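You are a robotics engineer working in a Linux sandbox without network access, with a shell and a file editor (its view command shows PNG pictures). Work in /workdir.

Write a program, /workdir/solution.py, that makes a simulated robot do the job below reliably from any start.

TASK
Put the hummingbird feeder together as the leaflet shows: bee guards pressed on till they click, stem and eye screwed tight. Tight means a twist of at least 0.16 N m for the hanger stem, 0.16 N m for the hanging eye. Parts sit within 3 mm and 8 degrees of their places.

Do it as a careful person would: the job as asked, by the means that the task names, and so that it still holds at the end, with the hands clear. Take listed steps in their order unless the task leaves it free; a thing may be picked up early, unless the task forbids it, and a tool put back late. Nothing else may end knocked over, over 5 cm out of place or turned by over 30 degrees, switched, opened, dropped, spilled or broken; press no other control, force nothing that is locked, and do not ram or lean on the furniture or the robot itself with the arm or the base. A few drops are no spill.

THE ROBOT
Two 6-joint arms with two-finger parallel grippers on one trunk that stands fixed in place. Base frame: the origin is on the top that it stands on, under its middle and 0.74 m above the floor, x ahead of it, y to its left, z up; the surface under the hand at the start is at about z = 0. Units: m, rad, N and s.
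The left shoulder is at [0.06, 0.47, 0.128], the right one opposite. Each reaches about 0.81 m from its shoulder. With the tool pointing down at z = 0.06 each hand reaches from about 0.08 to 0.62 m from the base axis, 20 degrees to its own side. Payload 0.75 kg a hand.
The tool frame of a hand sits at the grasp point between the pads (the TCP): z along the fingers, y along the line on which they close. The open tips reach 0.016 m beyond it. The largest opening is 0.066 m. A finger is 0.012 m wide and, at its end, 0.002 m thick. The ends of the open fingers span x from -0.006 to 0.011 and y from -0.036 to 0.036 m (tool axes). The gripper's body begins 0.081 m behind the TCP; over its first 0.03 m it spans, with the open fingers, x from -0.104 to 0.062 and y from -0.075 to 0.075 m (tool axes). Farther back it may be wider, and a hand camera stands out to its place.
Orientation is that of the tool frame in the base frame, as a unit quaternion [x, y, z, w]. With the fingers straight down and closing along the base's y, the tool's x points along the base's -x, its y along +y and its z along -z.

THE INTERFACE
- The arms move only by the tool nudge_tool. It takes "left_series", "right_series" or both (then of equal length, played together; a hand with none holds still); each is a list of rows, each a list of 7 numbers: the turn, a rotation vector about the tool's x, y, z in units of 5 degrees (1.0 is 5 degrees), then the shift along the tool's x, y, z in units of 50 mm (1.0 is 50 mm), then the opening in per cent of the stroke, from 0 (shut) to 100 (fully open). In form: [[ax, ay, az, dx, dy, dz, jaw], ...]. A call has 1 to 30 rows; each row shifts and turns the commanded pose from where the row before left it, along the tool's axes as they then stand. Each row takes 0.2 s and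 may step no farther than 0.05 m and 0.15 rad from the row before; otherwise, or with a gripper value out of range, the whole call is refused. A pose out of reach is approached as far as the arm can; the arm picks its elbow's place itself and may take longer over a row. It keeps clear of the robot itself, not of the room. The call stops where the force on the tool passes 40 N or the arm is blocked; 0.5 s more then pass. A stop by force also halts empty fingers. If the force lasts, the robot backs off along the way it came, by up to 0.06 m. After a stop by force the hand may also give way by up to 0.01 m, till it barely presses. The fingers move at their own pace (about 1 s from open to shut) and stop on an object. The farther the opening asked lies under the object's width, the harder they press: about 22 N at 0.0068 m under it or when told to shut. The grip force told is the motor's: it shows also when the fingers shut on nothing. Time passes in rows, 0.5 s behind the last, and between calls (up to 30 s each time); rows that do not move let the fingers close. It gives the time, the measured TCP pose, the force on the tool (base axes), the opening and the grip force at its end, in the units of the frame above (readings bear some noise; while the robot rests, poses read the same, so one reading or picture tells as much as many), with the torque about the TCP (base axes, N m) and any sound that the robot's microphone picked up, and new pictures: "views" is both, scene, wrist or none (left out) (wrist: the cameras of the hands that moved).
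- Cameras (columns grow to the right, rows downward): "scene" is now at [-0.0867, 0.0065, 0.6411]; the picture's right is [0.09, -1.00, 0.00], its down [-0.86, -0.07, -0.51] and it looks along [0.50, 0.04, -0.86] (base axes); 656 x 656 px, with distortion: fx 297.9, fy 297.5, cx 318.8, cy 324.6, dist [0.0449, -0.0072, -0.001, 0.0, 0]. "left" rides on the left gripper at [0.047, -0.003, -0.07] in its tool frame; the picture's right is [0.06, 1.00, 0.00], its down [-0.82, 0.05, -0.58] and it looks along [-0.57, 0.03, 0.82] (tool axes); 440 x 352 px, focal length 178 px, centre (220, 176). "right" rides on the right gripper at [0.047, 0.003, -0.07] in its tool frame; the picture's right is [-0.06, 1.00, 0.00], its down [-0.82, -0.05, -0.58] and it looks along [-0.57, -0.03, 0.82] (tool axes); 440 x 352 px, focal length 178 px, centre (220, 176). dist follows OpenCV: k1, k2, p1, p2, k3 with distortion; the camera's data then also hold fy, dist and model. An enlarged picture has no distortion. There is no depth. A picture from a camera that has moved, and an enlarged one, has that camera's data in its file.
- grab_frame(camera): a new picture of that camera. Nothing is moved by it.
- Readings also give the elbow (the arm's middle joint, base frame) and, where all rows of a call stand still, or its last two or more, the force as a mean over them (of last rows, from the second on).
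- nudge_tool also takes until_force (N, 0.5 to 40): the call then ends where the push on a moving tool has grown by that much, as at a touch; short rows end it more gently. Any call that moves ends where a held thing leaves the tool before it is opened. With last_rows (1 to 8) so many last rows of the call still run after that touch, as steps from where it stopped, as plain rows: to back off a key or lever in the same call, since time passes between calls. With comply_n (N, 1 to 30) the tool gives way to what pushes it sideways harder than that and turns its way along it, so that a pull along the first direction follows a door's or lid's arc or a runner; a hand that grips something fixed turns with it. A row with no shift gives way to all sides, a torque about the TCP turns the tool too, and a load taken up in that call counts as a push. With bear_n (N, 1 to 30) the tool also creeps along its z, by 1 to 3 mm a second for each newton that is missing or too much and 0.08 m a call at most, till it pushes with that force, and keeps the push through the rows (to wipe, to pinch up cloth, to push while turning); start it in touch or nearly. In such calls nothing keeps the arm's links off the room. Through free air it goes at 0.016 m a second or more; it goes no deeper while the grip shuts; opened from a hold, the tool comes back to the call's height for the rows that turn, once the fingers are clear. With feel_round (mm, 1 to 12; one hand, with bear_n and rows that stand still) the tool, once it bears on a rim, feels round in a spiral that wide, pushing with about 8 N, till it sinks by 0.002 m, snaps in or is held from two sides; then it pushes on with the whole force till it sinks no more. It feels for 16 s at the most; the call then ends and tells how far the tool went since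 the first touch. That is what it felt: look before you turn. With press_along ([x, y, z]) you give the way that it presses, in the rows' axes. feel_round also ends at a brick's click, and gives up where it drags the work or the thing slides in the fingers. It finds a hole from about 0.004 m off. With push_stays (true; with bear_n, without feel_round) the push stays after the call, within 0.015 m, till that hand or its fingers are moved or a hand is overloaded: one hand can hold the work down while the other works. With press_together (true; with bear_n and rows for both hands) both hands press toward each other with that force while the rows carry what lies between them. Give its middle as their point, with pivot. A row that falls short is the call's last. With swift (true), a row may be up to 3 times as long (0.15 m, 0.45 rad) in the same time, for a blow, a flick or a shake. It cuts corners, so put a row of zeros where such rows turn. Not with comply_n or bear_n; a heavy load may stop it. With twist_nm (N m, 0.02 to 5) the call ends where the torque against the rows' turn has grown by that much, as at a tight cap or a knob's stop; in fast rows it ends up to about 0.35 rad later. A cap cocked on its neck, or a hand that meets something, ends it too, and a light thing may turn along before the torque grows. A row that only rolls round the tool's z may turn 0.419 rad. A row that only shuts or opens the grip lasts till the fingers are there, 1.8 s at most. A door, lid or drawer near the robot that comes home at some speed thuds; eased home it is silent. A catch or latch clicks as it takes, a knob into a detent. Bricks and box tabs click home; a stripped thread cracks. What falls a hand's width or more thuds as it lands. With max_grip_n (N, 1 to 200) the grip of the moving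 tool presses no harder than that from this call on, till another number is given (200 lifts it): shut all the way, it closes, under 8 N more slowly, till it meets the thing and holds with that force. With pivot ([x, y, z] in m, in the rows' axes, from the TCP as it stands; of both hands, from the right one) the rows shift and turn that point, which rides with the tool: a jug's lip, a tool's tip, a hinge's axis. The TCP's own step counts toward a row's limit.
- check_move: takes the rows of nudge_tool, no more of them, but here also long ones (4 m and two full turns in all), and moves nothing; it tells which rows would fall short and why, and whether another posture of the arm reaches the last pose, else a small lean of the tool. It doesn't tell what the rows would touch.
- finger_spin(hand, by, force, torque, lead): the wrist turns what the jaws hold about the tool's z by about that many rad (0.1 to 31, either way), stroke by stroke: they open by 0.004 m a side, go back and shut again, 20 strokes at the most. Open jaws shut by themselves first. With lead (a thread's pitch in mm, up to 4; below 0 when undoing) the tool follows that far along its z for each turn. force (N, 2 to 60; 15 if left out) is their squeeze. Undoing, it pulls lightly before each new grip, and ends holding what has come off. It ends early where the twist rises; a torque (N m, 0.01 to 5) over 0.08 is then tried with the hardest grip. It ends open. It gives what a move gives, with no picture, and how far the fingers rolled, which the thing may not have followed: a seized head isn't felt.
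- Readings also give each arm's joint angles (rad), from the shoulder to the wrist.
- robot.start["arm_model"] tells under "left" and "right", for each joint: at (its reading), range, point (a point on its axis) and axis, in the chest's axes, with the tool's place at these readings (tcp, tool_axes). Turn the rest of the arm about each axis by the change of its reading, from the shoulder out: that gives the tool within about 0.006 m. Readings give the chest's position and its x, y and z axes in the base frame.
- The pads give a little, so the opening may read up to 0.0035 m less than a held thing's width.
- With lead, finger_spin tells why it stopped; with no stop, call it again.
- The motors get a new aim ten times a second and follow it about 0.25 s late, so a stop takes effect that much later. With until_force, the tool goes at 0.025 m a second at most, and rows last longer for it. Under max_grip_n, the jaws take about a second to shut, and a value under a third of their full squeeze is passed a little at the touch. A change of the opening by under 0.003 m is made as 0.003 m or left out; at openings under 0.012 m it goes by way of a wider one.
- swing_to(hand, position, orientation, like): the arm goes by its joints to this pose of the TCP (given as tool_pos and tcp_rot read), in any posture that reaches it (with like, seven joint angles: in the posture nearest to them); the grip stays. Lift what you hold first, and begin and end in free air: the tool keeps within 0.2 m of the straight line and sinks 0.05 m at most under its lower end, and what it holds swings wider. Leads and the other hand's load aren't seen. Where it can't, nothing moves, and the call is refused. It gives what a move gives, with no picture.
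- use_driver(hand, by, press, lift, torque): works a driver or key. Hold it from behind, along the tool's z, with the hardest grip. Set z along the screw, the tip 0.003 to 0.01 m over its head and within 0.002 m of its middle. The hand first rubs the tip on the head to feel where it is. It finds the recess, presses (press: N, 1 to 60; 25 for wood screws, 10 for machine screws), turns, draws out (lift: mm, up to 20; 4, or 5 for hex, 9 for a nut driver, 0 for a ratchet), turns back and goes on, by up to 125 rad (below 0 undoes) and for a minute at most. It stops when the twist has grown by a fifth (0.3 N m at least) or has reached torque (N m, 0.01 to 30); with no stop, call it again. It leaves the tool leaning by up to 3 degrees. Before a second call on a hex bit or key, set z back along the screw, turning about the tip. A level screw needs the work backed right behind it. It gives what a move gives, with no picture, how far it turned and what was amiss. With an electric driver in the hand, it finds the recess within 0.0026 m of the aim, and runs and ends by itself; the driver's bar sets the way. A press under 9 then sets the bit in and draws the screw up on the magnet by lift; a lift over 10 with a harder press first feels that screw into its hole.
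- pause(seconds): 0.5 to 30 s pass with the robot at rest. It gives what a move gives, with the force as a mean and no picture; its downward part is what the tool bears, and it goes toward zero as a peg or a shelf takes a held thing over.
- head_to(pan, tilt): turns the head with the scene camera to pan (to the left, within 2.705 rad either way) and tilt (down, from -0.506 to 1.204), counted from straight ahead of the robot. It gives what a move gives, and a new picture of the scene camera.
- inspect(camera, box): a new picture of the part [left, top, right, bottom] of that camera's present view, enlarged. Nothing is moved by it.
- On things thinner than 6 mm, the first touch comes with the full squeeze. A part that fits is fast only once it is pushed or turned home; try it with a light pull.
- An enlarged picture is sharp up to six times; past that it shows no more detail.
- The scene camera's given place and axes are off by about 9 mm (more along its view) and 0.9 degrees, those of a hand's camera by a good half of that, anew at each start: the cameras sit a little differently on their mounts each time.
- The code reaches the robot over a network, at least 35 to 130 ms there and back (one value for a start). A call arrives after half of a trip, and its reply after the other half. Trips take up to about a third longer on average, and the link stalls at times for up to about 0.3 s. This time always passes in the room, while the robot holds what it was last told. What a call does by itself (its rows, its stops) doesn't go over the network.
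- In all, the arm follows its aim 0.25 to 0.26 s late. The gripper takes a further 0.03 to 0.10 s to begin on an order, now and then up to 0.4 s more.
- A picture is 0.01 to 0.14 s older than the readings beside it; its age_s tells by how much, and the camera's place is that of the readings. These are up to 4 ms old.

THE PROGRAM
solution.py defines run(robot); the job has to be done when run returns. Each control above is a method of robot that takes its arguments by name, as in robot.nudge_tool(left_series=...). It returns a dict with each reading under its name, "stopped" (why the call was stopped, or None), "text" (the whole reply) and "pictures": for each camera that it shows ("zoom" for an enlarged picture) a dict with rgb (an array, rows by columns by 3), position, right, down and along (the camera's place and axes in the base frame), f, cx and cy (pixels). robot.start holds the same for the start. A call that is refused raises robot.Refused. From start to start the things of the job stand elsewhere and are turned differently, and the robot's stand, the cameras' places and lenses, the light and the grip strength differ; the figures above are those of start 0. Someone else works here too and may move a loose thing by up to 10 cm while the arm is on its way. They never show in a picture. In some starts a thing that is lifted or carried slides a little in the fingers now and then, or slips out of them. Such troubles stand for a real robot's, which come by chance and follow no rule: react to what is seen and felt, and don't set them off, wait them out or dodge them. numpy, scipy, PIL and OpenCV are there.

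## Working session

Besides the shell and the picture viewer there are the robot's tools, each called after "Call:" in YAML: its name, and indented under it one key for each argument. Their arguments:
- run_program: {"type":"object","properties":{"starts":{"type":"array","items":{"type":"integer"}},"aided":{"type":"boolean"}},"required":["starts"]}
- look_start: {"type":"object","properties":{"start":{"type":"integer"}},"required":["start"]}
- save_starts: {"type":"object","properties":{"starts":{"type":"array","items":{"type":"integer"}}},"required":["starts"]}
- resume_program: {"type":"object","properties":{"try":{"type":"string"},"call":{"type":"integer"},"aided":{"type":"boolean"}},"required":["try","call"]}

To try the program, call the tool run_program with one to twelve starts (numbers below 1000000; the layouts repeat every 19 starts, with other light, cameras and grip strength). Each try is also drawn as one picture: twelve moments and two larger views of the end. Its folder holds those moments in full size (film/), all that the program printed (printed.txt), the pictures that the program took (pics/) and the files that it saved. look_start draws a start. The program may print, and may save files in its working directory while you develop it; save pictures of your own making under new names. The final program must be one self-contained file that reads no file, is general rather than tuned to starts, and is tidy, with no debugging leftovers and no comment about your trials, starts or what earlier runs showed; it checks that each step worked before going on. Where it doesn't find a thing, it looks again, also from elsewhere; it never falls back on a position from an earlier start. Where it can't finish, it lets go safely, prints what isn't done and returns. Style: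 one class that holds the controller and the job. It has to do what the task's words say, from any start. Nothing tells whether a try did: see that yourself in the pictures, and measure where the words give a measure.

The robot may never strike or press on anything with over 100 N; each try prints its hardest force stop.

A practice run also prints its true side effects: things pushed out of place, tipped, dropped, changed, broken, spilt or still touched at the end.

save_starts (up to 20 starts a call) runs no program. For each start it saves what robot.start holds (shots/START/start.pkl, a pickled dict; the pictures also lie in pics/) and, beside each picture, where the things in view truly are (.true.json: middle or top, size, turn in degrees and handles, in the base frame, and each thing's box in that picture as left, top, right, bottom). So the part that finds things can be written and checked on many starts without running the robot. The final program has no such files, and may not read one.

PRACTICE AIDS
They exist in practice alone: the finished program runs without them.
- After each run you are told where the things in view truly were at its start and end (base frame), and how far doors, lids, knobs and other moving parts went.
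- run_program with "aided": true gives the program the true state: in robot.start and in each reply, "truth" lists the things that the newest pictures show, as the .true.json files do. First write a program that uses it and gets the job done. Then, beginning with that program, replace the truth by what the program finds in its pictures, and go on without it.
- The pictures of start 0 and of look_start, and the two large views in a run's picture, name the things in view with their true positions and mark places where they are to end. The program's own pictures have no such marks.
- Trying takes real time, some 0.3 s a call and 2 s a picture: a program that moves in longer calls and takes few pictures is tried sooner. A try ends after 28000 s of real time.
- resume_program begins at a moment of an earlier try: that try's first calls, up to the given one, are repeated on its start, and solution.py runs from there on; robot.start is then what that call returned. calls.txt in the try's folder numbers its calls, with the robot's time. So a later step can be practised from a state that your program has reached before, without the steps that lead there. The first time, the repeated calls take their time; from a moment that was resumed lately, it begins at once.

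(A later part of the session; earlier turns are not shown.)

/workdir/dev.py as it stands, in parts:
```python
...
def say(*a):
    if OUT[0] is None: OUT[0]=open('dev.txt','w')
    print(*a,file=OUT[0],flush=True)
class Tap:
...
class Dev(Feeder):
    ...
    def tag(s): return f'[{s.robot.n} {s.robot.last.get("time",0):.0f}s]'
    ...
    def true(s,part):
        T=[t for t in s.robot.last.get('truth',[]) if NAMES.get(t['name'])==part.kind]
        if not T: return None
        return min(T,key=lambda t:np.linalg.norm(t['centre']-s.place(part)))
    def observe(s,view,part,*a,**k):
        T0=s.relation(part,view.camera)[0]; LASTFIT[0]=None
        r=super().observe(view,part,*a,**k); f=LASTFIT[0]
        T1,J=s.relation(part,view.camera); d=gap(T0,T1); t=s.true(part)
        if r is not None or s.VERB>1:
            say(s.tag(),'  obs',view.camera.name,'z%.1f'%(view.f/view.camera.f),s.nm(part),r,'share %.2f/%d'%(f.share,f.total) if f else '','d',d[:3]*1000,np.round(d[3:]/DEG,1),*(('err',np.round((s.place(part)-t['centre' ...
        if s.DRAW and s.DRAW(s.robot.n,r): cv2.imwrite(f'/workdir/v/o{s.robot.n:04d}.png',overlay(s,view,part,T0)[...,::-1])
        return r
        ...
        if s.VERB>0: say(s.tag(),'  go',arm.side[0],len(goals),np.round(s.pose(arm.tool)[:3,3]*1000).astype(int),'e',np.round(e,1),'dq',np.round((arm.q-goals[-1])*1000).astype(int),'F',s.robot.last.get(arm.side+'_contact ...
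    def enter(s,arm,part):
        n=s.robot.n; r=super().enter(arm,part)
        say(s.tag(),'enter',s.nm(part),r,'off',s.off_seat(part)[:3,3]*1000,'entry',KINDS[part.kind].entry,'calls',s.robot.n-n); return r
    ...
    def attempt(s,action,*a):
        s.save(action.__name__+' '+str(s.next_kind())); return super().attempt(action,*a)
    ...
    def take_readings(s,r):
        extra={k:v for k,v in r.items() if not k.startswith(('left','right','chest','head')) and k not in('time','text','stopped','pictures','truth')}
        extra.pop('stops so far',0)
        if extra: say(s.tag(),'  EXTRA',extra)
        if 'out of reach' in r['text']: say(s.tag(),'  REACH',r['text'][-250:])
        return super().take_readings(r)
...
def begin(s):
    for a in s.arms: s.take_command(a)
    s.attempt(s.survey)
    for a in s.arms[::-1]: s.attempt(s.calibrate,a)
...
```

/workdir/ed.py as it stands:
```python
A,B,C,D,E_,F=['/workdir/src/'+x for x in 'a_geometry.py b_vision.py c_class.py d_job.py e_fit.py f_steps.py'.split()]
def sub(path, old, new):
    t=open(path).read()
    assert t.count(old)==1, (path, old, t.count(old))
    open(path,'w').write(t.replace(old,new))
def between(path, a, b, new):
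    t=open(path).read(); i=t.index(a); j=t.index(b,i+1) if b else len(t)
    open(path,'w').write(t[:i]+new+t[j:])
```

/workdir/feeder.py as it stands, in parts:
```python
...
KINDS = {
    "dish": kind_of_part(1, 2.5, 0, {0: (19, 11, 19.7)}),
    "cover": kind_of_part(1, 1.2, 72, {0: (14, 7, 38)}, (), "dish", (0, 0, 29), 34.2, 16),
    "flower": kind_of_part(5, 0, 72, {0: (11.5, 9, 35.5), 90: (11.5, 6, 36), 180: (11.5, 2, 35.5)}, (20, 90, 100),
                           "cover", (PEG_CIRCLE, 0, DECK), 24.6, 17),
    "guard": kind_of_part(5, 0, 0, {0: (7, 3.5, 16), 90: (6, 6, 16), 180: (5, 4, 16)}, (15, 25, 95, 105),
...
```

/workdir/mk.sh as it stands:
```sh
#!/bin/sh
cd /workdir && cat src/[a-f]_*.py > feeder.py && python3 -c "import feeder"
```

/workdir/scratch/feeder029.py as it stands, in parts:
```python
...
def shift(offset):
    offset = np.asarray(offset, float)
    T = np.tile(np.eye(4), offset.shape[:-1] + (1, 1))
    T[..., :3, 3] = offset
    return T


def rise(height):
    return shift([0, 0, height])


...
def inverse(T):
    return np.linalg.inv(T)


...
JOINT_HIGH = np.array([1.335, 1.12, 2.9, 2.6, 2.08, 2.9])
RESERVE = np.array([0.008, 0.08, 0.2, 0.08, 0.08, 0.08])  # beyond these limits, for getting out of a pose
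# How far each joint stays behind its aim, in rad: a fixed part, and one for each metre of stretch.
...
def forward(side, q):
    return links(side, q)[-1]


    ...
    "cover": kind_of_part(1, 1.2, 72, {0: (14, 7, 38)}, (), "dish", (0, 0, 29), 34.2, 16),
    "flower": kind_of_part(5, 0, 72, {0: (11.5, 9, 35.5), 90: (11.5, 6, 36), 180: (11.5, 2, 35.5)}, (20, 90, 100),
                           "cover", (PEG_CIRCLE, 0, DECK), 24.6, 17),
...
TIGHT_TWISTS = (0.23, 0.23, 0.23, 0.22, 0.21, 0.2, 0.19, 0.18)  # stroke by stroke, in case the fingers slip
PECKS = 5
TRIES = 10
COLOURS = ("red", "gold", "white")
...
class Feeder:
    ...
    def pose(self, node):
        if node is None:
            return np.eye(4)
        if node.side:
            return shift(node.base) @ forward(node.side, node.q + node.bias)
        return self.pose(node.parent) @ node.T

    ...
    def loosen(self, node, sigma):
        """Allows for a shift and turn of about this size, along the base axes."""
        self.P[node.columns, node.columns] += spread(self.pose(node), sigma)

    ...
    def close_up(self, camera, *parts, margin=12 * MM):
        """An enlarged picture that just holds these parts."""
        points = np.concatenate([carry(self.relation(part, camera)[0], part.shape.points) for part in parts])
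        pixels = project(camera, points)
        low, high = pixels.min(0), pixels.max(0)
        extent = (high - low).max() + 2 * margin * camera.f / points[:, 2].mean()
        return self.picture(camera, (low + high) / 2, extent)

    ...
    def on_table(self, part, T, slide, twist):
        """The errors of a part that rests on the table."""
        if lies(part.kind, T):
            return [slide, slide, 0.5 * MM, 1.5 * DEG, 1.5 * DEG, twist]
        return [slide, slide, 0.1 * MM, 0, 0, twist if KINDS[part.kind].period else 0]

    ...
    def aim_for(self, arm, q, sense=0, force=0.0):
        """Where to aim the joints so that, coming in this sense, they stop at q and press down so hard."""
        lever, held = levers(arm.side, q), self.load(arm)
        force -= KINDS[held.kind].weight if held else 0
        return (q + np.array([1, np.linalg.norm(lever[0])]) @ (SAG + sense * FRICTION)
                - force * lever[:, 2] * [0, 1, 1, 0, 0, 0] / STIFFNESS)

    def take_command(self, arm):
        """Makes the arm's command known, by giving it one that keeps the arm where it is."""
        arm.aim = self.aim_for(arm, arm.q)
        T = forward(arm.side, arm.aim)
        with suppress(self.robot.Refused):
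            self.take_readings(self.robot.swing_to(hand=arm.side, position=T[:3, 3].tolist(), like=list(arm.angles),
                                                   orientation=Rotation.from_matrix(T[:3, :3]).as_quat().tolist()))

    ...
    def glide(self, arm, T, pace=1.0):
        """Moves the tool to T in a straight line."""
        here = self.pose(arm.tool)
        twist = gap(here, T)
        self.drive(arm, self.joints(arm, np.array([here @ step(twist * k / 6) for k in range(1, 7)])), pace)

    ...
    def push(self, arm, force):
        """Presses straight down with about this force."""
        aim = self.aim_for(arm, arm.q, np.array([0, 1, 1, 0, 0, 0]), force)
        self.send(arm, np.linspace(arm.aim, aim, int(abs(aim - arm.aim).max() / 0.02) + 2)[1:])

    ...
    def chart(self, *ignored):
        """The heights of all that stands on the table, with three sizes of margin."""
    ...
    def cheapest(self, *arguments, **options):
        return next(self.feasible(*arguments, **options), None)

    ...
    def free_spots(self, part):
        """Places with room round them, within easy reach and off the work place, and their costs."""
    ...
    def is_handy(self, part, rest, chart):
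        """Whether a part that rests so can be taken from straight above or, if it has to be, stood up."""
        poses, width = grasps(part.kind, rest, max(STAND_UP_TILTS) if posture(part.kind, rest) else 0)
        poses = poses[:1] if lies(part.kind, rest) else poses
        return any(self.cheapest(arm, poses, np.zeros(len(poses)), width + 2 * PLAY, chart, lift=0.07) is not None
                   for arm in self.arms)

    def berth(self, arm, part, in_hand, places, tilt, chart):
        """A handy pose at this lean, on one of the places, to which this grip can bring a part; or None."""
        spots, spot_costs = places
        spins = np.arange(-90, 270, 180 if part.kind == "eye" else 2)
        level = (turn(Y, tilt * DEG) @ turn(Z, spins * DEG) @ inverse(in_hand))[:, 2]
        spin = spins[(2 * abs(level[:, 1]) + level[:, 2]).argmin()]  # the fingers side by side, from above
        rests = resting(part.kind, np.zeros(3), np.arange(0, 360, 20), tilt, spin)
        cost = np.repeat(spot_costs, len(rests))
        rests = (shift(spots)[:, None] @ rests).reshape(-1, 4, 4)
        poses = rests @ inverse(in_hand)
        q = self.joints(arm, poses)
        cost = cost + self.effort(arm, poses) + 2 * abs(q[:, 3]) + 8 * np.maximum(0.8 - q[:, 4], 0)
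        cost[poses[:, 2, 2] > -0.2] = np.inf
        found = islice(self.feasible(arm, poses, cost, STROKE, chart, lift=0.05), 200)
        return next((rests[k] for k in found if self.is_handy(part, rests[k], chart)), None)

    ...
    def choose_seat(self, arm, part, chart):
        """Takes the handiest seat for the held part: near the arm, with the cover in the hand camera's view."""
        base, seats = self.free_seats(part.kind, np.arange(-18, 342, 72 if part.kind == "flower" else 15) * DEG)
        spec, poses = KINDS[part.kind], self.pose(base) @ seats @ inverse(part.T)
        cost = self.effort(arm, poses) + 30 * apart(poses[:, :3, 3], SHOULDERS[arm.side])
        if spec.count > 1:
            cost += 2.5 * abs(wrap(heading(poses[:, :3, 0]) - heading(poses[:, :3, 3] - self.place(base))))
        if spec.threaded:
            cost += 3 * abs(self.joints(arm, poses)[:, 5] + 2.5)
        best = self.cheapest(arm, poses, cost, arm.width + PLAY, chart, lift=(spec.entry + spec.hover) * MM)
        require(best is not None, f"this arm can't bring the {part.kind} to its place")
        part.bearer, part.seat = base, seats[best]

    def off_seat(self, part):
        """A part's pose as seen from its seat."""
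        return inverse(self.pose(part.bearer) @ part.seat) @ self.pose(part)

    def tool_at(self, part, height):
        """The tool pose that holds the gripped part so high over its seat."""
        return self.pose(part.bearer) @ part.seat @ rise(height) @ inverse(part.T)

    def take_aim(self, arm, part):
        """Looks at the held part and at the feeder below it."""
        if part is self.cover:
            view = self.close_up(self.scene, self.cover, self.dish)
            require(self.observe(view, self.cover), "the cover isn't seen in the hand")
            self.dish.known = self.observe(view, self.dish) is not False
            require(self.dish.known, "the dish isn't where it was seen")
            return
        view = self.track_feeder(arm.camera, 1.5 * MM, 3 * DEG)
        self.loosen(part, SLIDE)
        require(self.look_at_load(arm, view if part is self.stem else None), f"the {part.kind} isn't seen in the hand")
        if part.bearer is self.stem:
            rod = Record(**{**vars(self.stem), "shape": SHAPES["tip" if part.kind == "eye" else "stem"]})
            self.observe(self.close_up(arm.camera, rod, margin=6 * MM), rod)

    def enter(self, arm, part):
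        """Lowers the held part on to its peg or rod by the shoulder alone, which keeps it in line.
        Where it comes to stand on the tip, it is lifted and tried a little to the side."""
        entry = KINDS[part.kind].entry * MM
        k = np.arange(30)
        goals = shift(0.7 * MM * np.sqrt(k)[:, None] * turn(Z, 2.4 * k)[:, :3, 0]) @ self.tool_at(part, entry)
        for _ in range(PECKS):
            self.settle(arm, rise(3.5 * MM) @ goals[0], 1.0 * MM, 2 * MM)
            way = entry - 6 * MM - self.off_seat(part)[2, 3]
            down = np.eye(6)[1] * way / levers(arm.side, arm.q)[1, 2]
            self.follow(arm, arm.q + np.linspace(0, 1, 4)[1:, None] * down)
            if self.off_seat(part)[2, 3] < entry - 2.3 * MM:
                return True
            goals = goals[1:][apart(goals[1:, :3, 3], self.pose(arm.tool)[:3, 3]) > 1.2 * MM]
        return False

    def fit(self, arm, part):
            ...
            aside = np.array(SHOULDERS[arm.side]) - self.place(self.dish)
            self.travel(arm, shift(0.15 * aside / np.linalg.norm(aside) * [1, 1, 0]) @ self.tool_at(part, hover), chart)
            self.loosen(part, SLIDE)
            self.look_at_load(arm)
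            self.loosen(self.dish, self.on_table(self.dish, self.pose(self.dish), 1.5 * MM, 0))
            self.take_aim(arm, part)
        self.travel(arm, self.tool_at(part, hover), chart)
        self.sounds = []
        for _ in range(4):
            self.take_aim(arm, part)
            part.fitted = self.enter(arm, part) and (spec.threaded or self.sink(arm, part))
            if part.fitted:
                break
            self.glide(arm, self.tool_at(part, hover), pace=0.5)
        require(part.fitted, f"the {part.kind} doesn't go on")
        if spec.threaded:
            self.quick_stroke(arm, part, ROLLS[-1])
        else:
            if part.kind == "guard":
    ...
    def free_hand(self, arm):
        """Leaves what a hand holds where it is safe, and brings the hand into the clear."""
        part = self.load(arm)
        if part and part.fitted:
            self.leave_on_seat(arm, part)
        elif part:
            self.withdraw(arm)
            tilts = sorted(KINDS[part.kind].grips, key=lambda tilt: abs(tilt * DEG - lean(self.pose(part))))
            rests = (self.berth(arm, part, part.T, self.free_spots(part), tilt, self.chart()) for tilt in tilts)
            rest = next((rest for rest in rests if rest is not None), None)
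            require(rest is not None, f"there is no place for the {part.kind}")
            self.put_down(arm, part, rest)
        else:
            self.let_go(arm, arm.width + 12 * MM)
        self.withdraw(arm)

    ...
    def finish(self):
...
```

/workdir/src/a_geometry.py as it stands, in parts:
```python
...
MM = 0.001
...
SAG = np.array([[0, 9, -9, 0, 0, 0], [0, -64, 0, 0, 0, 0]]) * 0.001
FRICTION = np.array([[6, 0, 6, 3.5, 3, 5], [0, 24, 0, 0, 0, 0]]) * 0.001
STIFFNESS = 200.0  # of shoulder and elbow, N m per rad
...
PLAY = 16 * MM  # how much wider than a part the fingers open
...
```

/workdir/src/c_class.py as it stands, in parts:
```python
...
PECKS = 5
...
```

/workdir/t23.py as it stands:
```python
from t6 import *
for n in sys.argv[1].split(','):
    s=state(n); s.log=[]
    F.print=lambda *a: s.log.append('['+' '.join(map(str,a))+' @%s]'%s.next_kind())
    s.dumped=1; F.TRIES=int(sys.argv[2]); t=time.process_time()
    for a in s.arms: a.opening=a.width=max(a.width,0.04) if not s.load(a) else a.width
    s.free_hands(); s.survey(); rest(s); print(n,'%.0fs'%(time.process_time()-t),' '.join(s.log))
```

```bash
cd /workdir && grep -n "fit right stem\|fit left stem\|enter stem\|enter eye" runs/029_start37/dev.txt | head -20; sed -n 545,580p runs/029_start37/dev.txt | cut -c1-220; cat t15.py
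```

```text
526:[356 502s] fit right stem12
548:[376 532s] enter stem12 False off [ 1.73  0.98 11.3 ] entry 11.2 calls 17
571:[396 555s] enter stem12 False off [-0.49 -0.94 11.44] entry 11.2 calls 18
592:[414 575s] enter stem12 False off [ 2.23  1.09 11.54] entry 11.2 calls 16
612:[431 595s] enter stem12 False off [ 2.36  1.37 11.66] entry 11.2 calls 15
711:[455 633s] fit right stem12
734:[476 664s] enter stem12 False off [ 0.11  2.69 11.64] entry 11.2 calls 18
755:[494 684s] enter stem12 False off [-1.55  0.3  11.23] entry 11.2 calls 16
782:[518 711s] enter stem12 False off [ 0.58  0.31 11.6 ] entry 11.2 calls 22
803:[536 732s] enter stem12 False off [ 0.37  1.1  11.34] entry 11.2 calls 16
915:[572 801s] fit right stem12
936:[590 826s] enter stem12 False off [ 1.46  0.77 11.18] entry 11.2 calls 16
964:[615 854s] enter stem12 False off [ 3.19  2.42 11.45] entry 11.2 calls 23
982:[630 871s] enter stem12 False off [ 1.43  0.34 11.42] entry 11.2 calls 13
1001:[646 890s] enter stem12 False off [-1.36  2.19 11.36] entry 11.2 calls 14
1099:[669 927s] fit right stem12
1121:[689 955s] enter stem12 True off [-0.11  0.02  7.68] entry 11.2 calls 17
1473:[976 1328s] enter eye14 True off [-0.62 -0.08  4.41] entry 9.9 calls 2
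[374 530s]   go r 1 [261  -3  90] e [ 0.3 -0.4  2.2] dq [-1 -4 -1  0  3 -3] F [-1.2, -0.5, -0.9]
[375 531s]   go r 1 [261  -3  87] e [-0.5 -0.7  0.7] dq [ 1 -3  2 -1  2  2] F [-1.5, -2.3, -0.7]
[376 532s]   go r 3 [261  -4  85] e [0.4 0.1 6. ] dq [  0  -4 -14  -1  18  -1] F [-1.4, -3.1, 3.5]
[376 532s] enter stem12 False off [ 1.73  0.98 11.3 ] entry 11.2 calls 17
[377 534s]   go r 4 [259  -3 121] e [-0.6  0.3  1.1] dq [  1   5 -11  -1  13   0] F [0.3, 0.9, -2.0]
[378 534s]   obs right z1.0 cover1 True share 0.88/570 d [-0.21 -0.09  0.13] [-0.  0. -0.] err [ 6.7  0.3 -0.2] tilt 0
[378 534s] track -0.0 0.2 ('cover', [0.254, -0.003, 0.044], 54.0, 0) ('stem', [0.253, -0.004, 0.144], -2.0, 0)
[378 534s]   obs right z1.0 stem12 True share 0.88/209 d [-0.07  0.05 -0.04] [ 0.2  0.3 -0.3] err [ 6.6  1.3 -0.7] tilt 0
[379 536s]   go r 4 [260  -2  92] e [0.5 0.8 3.5] dq [  1  -1 -10  -2   9  -3] F [-0.2, 0.2, 0.4]
[380 537s]   go r 1 [259  -5  89] e [-1.  -1.3  0.7] dq [ 0  0 -3  2 12  0] F [-1.8, -2.9, -1.6]
[381 538s]   go r 1 [260  -3  91] e [ 0.3 -0.3  2.5] dq [  0   1 -10  -2  14   1] F [-1.2, -2.2, -0.4]
[382 539s]   go r 1 [260  -5  88] e [-0.  -1.3  0.4] dq [ 0  1 -3 -2 10 -2] F [-2.4, -3.0, -2.2]
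[383 540s]   go r 1 [259  -3  92] e [-0.5 -0.1  3.4] dq [ 1 -1 -9  0 13  3] F [0.1, -1.8, -1.0]
[384 541s]   go r 3 [260  -4  85] e [0.5 0.1 6.1] dq [-1 -9 -5  0  6 -3] F [-1.4, -2.0, 3.3]
[385 542s]   go r 1 [259  -4  86] e [-0.4 -0.8 -2.1] dq [ 0  7 -5 -1  9  0] F [0.3, 0.0, -1.1]
[386 543s]   go r 1 [259  -4  88] e [-0.5 -0.9 -1.9] dq [ 0  6 -3  0  8  1] F [-0.1, 0.4, -2.2]
[387 545s]   go r 3 [259  -4  85] e [ 0.5 -0.2  6.3] dq [-1 -8 -8 -2 12  2] F [-1.6, -4.2, 3.9]
[388 546s]   go r 1 [260  -3  88] e [-0.2 -0.6 -0.3] dq [ 0  5 -6  0 10  0] F [0.3, 1.9, -1.3]
[389 547s]   go r 3 [260  -3  85] e [0.  0.4 6.2] dq [ 0 -9 -6  1  8 -3] F [-0.8, -2.4, 3.5]
[390 548s]   go r 1 [261  -5  88] e [-0.8 -1.4 -0.6] dq [ 1  5 -5 -2 14  0] F [0.2, 0.6, -1.6]
[391 549s]   go r 1 [261  -4  88] e [ 0.1 -0.1  0.5] dq [ 0  1 -3 -1  4 -2] F [-0.6, -2.5, -2.0]
[392 550s]   go r 3 [261  -5  85] e [ 0.5 -0.5  6.4] dq [ -1 -11  -4   0   8   1] F [-1.0, -2.2, 5.4]
[393 552s]   go r 3 [260   0  89] e [0.4 1.3 1.3] dq [  0   8 -19   1  16   0] F [1.4, 3.9, -1.0]
[394 553s]   go r 1 [259  -3  89] e [-0.2 -1.5  1.4] dq [-1 -1 -2  0 10 -2] F [-1.3, -2.4, -0.8]
[395 554s]   go r 1 [260  -2  89] e [-0.2 -0.5  1. ] dq [ 0  2 -7 -1 11  1] F [-1.9, -3.5, -0.8]
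[396 555s]   go r 3 [259  -2  85] e [0.  0.9 6.2] dq [ 0 -9 -6  1  5  0] F [-0.9, -0.8, 4.9]
[396 555s] enter stem12 False off [-0.49 -0.94 11.44] entry 11.2 calls 18
[397 557s]   go r 4 [260  -4 119] e [ 0.5 -0.8 -0.3] dq [-2  5 -8  2 12 -1] F [-0.7, -0.7, -2.4]
[398 557s]   obs right z1.0 cover1 True share 0.88/573 d [-0.06 -0.54 -0.05] [0. 0. 0.] err [ 6.8  0.8 -0.2] tilt 0
[398 557s] track 0.0 0.5 ('cover', [0.254, -0.003, 0.044], 54.0, 0) ('stem', [0.254, -0.005, 0.143], -1.0, 1)
[398 557s]   obs right z1.0 stem12 True share 0.89/210 d [-0.06 -0.01  0.09] [ 0.   0.2 -0.6] err [ 7.2  1.6 -1. ] tilt 1
[399 558s]   go r 4 [261  -2  91] e [0.7 0.3 2.9] dq [ 0 -2 -6 -3  6 -5] F [0.8, 0.9, 0.1]
[400 559s]   go r 1 [261  -4  88] e [-0.  -1.5  0.6] dq [-1  1 -3 -2 11 -4] F [-2.0, -2.8, -0.4]
[401 560s]   go r 1 [260  -3  91] e [-0.4 -0.   2.5] dq [ 0  0 -8  1 11  2] F [-0.7, -2.0, -1.6]
[402 561s]   go r 1 [260  -3  90] e [-0.  -0.1  2.4] dq [ 0 -5  0  0  1  0] F [-0.9, -2.6, -0.5]
[403 563s]   go r 1 [259  -3  88] e [-0.5 -0.7  1.2] dq [ 1 -2  0 -1  5  2] F [-1.8, -3.3, -1.5]
"""show the pictures of given calls side by side"""
from dev import *
ims=[]
for spec in sys.argv[1:]:
    run,calls=spec.split(':'); calls=list(map(int,calls.split(',')))
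    for name,kw,r,n in tape(f'runs/{run}/tape.pkl'):
        if n in calls and isinstance(r,dict) and r.get('pictures'):
            im=np.ascontiguousarray(list(r['pictures'].values())[0]['rgb']); im=cv2.resize(im,(440,352),interpolation=cv2.INTER_AREA)
            cv2.putText(im,f'{run[4:]} {n}',(4,14),0,0.5,(255,0,255),1); ims.append(im)
        if n>max(calls): break
while len(ims)%3: ims.append(ims[0]*0)
cv2.imwrite('v/a.png',np.vstack([np.hstack(ims[i:i+3]) for i in range(0,len(ims),3)])[...,::-1])
```

```bash
cd /workdir && python3 t15.py 029_start37:378,398 029_start37:$(grep -n "obs right" runs/029_start37/dev.txt | awk -F'[][ ]' '$2>=968 && $2<=976{print $2}' | uniq | paste -sd,) && sed -n 1460,1473p runs/029_start37/dev.txt | cut -c1-200
```

```text
[966 1312s]   go r 1 [ 376 -225   19] e [ 0.2 -0.5 -0.2] dq [-1  1 -1 -2  2  3] F [-0.4, -1.1, -0.2]
[967 1314s]   grip eye14 w 20.9 N 33.0
[968 1314s]   obs right z2.6 eye14 True share 0.92/336 d [-0.08  0.31  0.23] [ 0.3 -0.4  0.1] err [ 5.8  0.7 -0.6] tilt 0
[969 1315s]   go r 4 [ 376 -226   57] e [-0.3 -1.  -1.8] dq [ 0  2  4 -4 -3  7] F [0.6, -0.1, -3.0]
[969 1315s] fetch -> right w [65.7, 20.9]
[969 1315s] fit right eye14
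[971 1324s]   go r 38 [227  -1 195] e [ 0.6 -0.5  0. ] dq [-2  1 -1  0  2 -1] F [-0.9, -2.4, -1.2]
[972 1324s]   obs right z1.5 cover1 True share 0.96/899 d [-0.3  -0.3  -0.01] [-0.  -0.  -0.1] err [ 7.5  0.9 -0. ] tilt 0
[972 1324s] track -0.1 0.4 ('cover', [0.22, -0.001, 0.044], -173.0, 0) ('stem', [0.22, -0.001, 0.096], 40.0, 0) ('eye', [0.22, -0.002, 0.201], -151.0, 1)
[973 1324s]   obs right z2.6 eye14 True share 0.98/330 d [-0.23 -0.01  0.51] [-0.  -0.6 -0.1] err [ 8.1  1.8 -0.5] tilt 1
[974 1324s]   obs right z6.0 stem12 True share 0.85/96 d [-0.33  0.06  0.01] [-0. -0.  0.] err [ 7.6  1.1 39.6] tilt 0
[975 1326s]   go r 4 [227   0 163] e [ 0.8  0.2 -0. ] dq [-3  1 -2  4  0 -3] F [3.0, 3.5, 0.2]
[976 1328s]   go r 3 [227   0 154] e [-0.3 -0.1  0.5] dq [ 0 -2  2  1 -2  2] F [-0.7, -1.9, -1.2]
[976 1328s] enter eye14 True off [-0.62 -0.08  4.41] entry 9.9 calls 2
```

View /workdir/v/a.png

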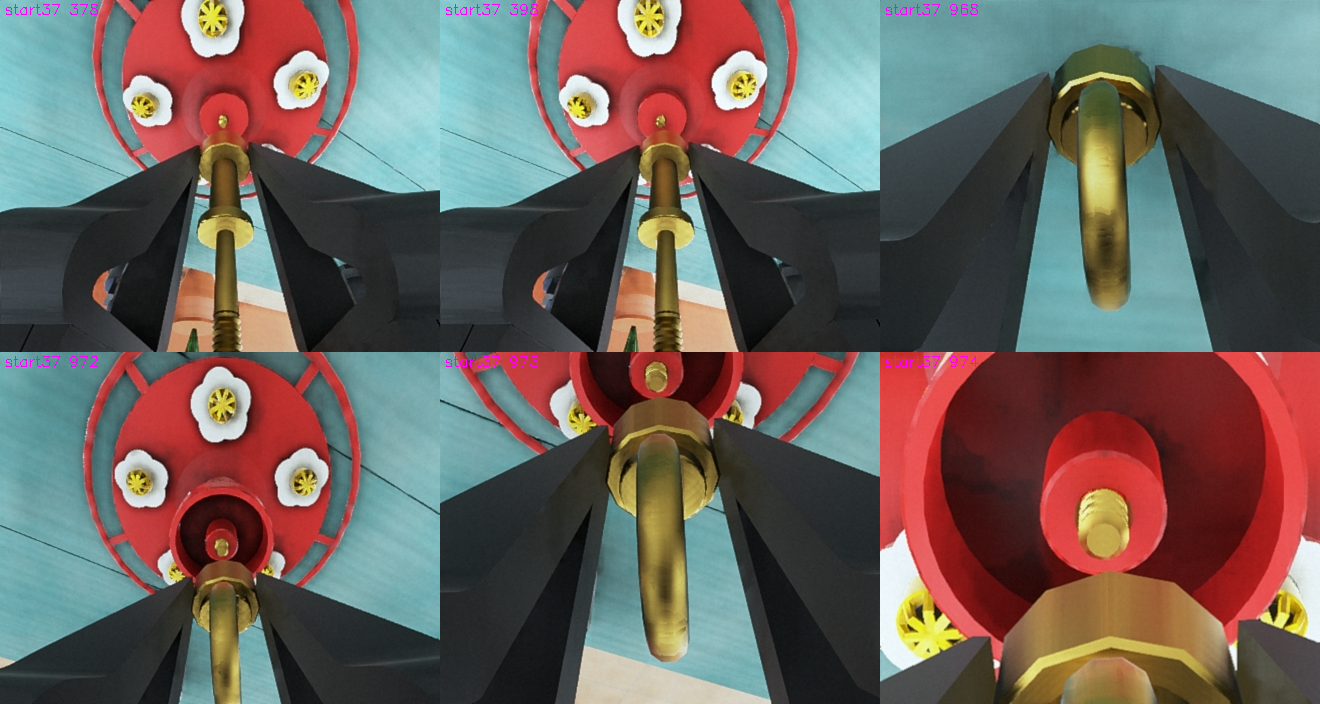

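```bash
cd /workdir && cat > e1.py <<'E'
from ed import *
sub(A,"RESERVE = np.array(","SWING_STOP = 1.344  # an aim for the first joint beyond this would end the call\nRESERVE = np.array(")
sub(A,"""{0: (11.5, 9, 35.5), 90""","""{0: (11.5, 8, 35.5), 90""")
sub(C,"""        return (q + np.array([1, np.linalg.norm(lever[0])]) @ (SAG + sense * FRICTION)
                - force * lever[:, 2] * [0, 1, 1, 0, 0, 0] / STIFFNESS)
""","""        aim = (q + np.array([1, np.linalg.norm(lever[0])]) @ (SAG + sense * FRICTION)
               - force * lever[:, 2] * [0, 1, 1, 0, 0, 0] / STIFFNESS)
        return np.r_[aim[0].clip(-SWING_STOP, SWING_STOP), aim[1:]]
""")
sub(C,"PECKS = 5\n","PECKS = (3, 6, 12, 12)  # how often a part is lowered after each aiming\nGRAZE = rise(4 * MM)  # fingertips that reach as low as the part that they hold may touch down with it\n")
sub(D,"""    def berth(self, arm, part, in_hand, places, tilt, chart):
        \"\"\"A handy pose at this lean, on one of the places, to which this grip can bring a part; or None.\"\"\"
""","""    def berth(self, arm, part, in_hand, places, tilt, chart, picky=True):
        \"\"\"A pose at this lean, on one of the places, to which this grip can bring a part; or None.
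        If picky, the part has to be handy there.\"\"\"
""")
sub(D,"poses = rests @ inverse(in_hand)\n","poses = GRAZE @ rests @ inverse(in_hand)\n")
sub(D,"for k in found if self.is_handy(","for k in found if not picky or self.is_handy(")
sub(E_,"best = self.cheapest(arm, poses, cost, arm.width + PLAY, chart, lift=(spec.entry + spec.hover) * MM)",
       "best = self.cheapest(arm, GRAZE @ poses, cost, arm.width + PLAY, chart, lift=(spec.entry + spec.hover - 4) * MM)")
sub(F,"""            rests = (self.berth(arm, part, part.T, self.free_spots(part), tilt, self.chart()) for tilt in tilts)
""","""            rests = (self.berth(arm, part, part.T, self.free_spots(part), tilt, self.chart(), picky)
                     for tilt in tilts for picky in (True, False))
""")
sub(E_,"""        if part.bearer is self.stem:
            rod =""","""        if part is self.stem:
            self.loosen(self.dish, self.on_table(self.dish, self.pose(self.dish), 0.8 * MM, 0))
            view = self.close_up(arm.camera, self.dish, margin=20 * MM)
            self.observe(view, self.stem)
            self.observe(view, self.dish)
        elif part.bearer is self.stem:
            rod =""")
sub(E_,"def enter(self, arm, part):","def enter(self, arm, part, pecks):")
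sub(E_,"k = np.arange(30)","k = np.arange(6 * pecks)")
sub(E_,"for _ in range(PECKS):","for _ in range(pecks):")
sub(E_,"""            if self.off_seat(part)[2, 3] < entry - 2.3 * MM:
                return True
""","""            if MM < entry - self.off_seat(part)[2, 3] < 2.3 * MM:
                self.push(arm, 6)
            if entry - self.off_seat(part)[2, 3] > 2.3 * MM:
                return True
""")
sub(E_,"""        for _ in range(4):
            self.take_aim(arm, part)
            part.fitted = self.enter(arm, part) and""","""        for pecks in PECKS:
            self.take_aim(arm, part)
            part.fitted = self.enter(arm, part, pecks) and""")
sub('dev.py',"""    def enter(s,arm,part):
        n=s.robot.n; r=super().enter(arm,part)""","""    def enter(s,arm,part,*a):
        n=s.robot.n; r=super().enter(arm,part,*a)""")
E
python3 e1.py && ./mk.sh && python3 t23.py 106,107 4; grep -n "def outline" -A28 src/b_vision.py
```

```text
106 9s flowerr flowerr rolls2.2 slide moatr eyer rolls5.5 [The feeder is put together. @None]
107 10s flowerr stemr rolls2.3 slide eyel_104 eyel rolls5.5 [The feeder is put together. @None]
85:def outline(view, shape, T, hidden):
86-    """The visible outline of a shape: its points on the shape, pixels, normals and weights."""
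87-    points = carry(T, shape.points)
88-    pixels = project(view, points).astype(np.float32)
89-    own = np.zeros(2 * view.size[::-1], np.uint8)
90-    a, b = [np.zeros(0, int)], [np.zeros(0, int)]
91-    for piece in shape.pieces:
92-        if points[piece, 2].min() > 10 * MM:
93-            hull = cv2.convexHull(pixels[piece], returnPoints=False)[:, 0] + piece.start
94-            paint(own, pixels[hull] * 2 + 0.5)
95-            a.append(hull)
96-            b.append(np.roll(hull, -1))
97-    a, b = np.concatenate(a), np.concatenate(b)
98-    run = pixels[b] - pixels[a]
99-    length = np.linalg.norm(run, axis=1) + 1e-9
100-    begins = np.r_[0, np.cumsum(length)]
101-    along = np.arange(0, begins[-1], 2.0)
102-    k = np.searchsorted(begins, along, "right") - 1
103-    a, b, share = a[k], b[k], ((along - begins[k]) / length[k])[:, None]
104-    at = pixels[a] + run[k] * share
105-    normal = run[k][:, ::-1] * [1, -1] / length[k, None]
106-    keep = ((at > 4) & (at < view.size - 5)).all(1)
107-    for distance in (1.2, 3):
108-        u, v = np.clip(np.round((at + normal * distance) * 2 + 0.5), 0, 2 * view.size - 1).astype(int).T
109-        keep &= (own[v, u] == 0) & (hidden[v // 2, u // 2] == 0)
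110-    share = share * points[a, 2:] / (share * points[a, 2:] + (1 - share) * points[b, 2:])
111-    on_shape = shape.points[a] * (1 - share) + shape.points[b] * share
112-    return on_shape[keep], at[keep], normal[keep], shape.trust[a][keep]
113-
```

```bash
cd /workdir && cat > solution.py <<'E'
import sys; sys.path.insert(0,'/workdir')
from dev import *
class Exp(Dev):
    def truths(s,part):
        t=s.true(part); c=s.true(s.cover)
        return (t and (t['centre'],t['tilt']), c and (c['centre'],c['yaw']))
    def feel(s,arm,part,d,width,force):
        entry=KINDS[part.kind].entry*MM; a=s.dice.uniform(0,6.3)
        s.settle(arm,shift([d*np.cos(a),d*np.sin(a),2.5*MM])@s.tool_at(part,entry),1*MM,1.5*MM)
        before=s.off_seat(part)[:3,3]*1000; tb=s.truths(part); t0=s.robot.last['time']
        down=forward(arm.side,arm.aim)[:3,:3].T@[0,0,-1]
        r=s.take_readings(s.robot.nudge_tool(**{arm.side+'_series':[[0]*7]*2},bear_n=force,feel_round=width,press_along=down.tolist()))
        text=[l for l in r['text'].split('\n') if not l.startswith(('time','left_','right_','chest','head','left joints','right joints'))]
        say(s.tag(),'TRIAL feel',part.kind,d*1000,'from',before,'to',s.off_seat(part)[:3,3]*1000,'%.1fs'%(r['time']-t0),'F',r[arm.side+'_contact_force'],tb,s.truths(part),r['stopped'],text)
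        s.take_command(arm)
    def enter(s,arm,part,pecks):
        spec=KINDS[part.kind]
        if spec.threaded and not getattr(part,'tried',0):
            part.tried=1
            for d in (None,None,None,0,2*MM,3.5*MM):
                if d is None:
                    n=s.robot.n; s.pecked=0; r=super().enter(arm,part,12)
                    say(s.tag(),'TRIAL peck',part.kind,r,s.pecked,s.off_seat(part)[:3,3]*1000,s.truths(part))
                else: s.feel(arm,part,d,4,6)
                s.glide(arm,s.tool_at(part,(spec.entry+spec.hover)*MM),pace=0.5); s.take_aim(arm,part)
        return super().enter(arm,part,pecks)
    def settle(s,*a):
        s.pecked=getattr(s,'pecked',0)+1; return super().settle(*a)
    def save(s,*a): pass
def run(robot):
    F.TRIES=4
    s=Exp(Tap(robot)); begin(s); s.attempt(s.advance)
    for p in s.parts:
        if p.kind in('flower','guard'): p.secure=True
    for _ in range(3): s.attempt(s.advance)
    s.finish()
E
```

```text
(no output)
```

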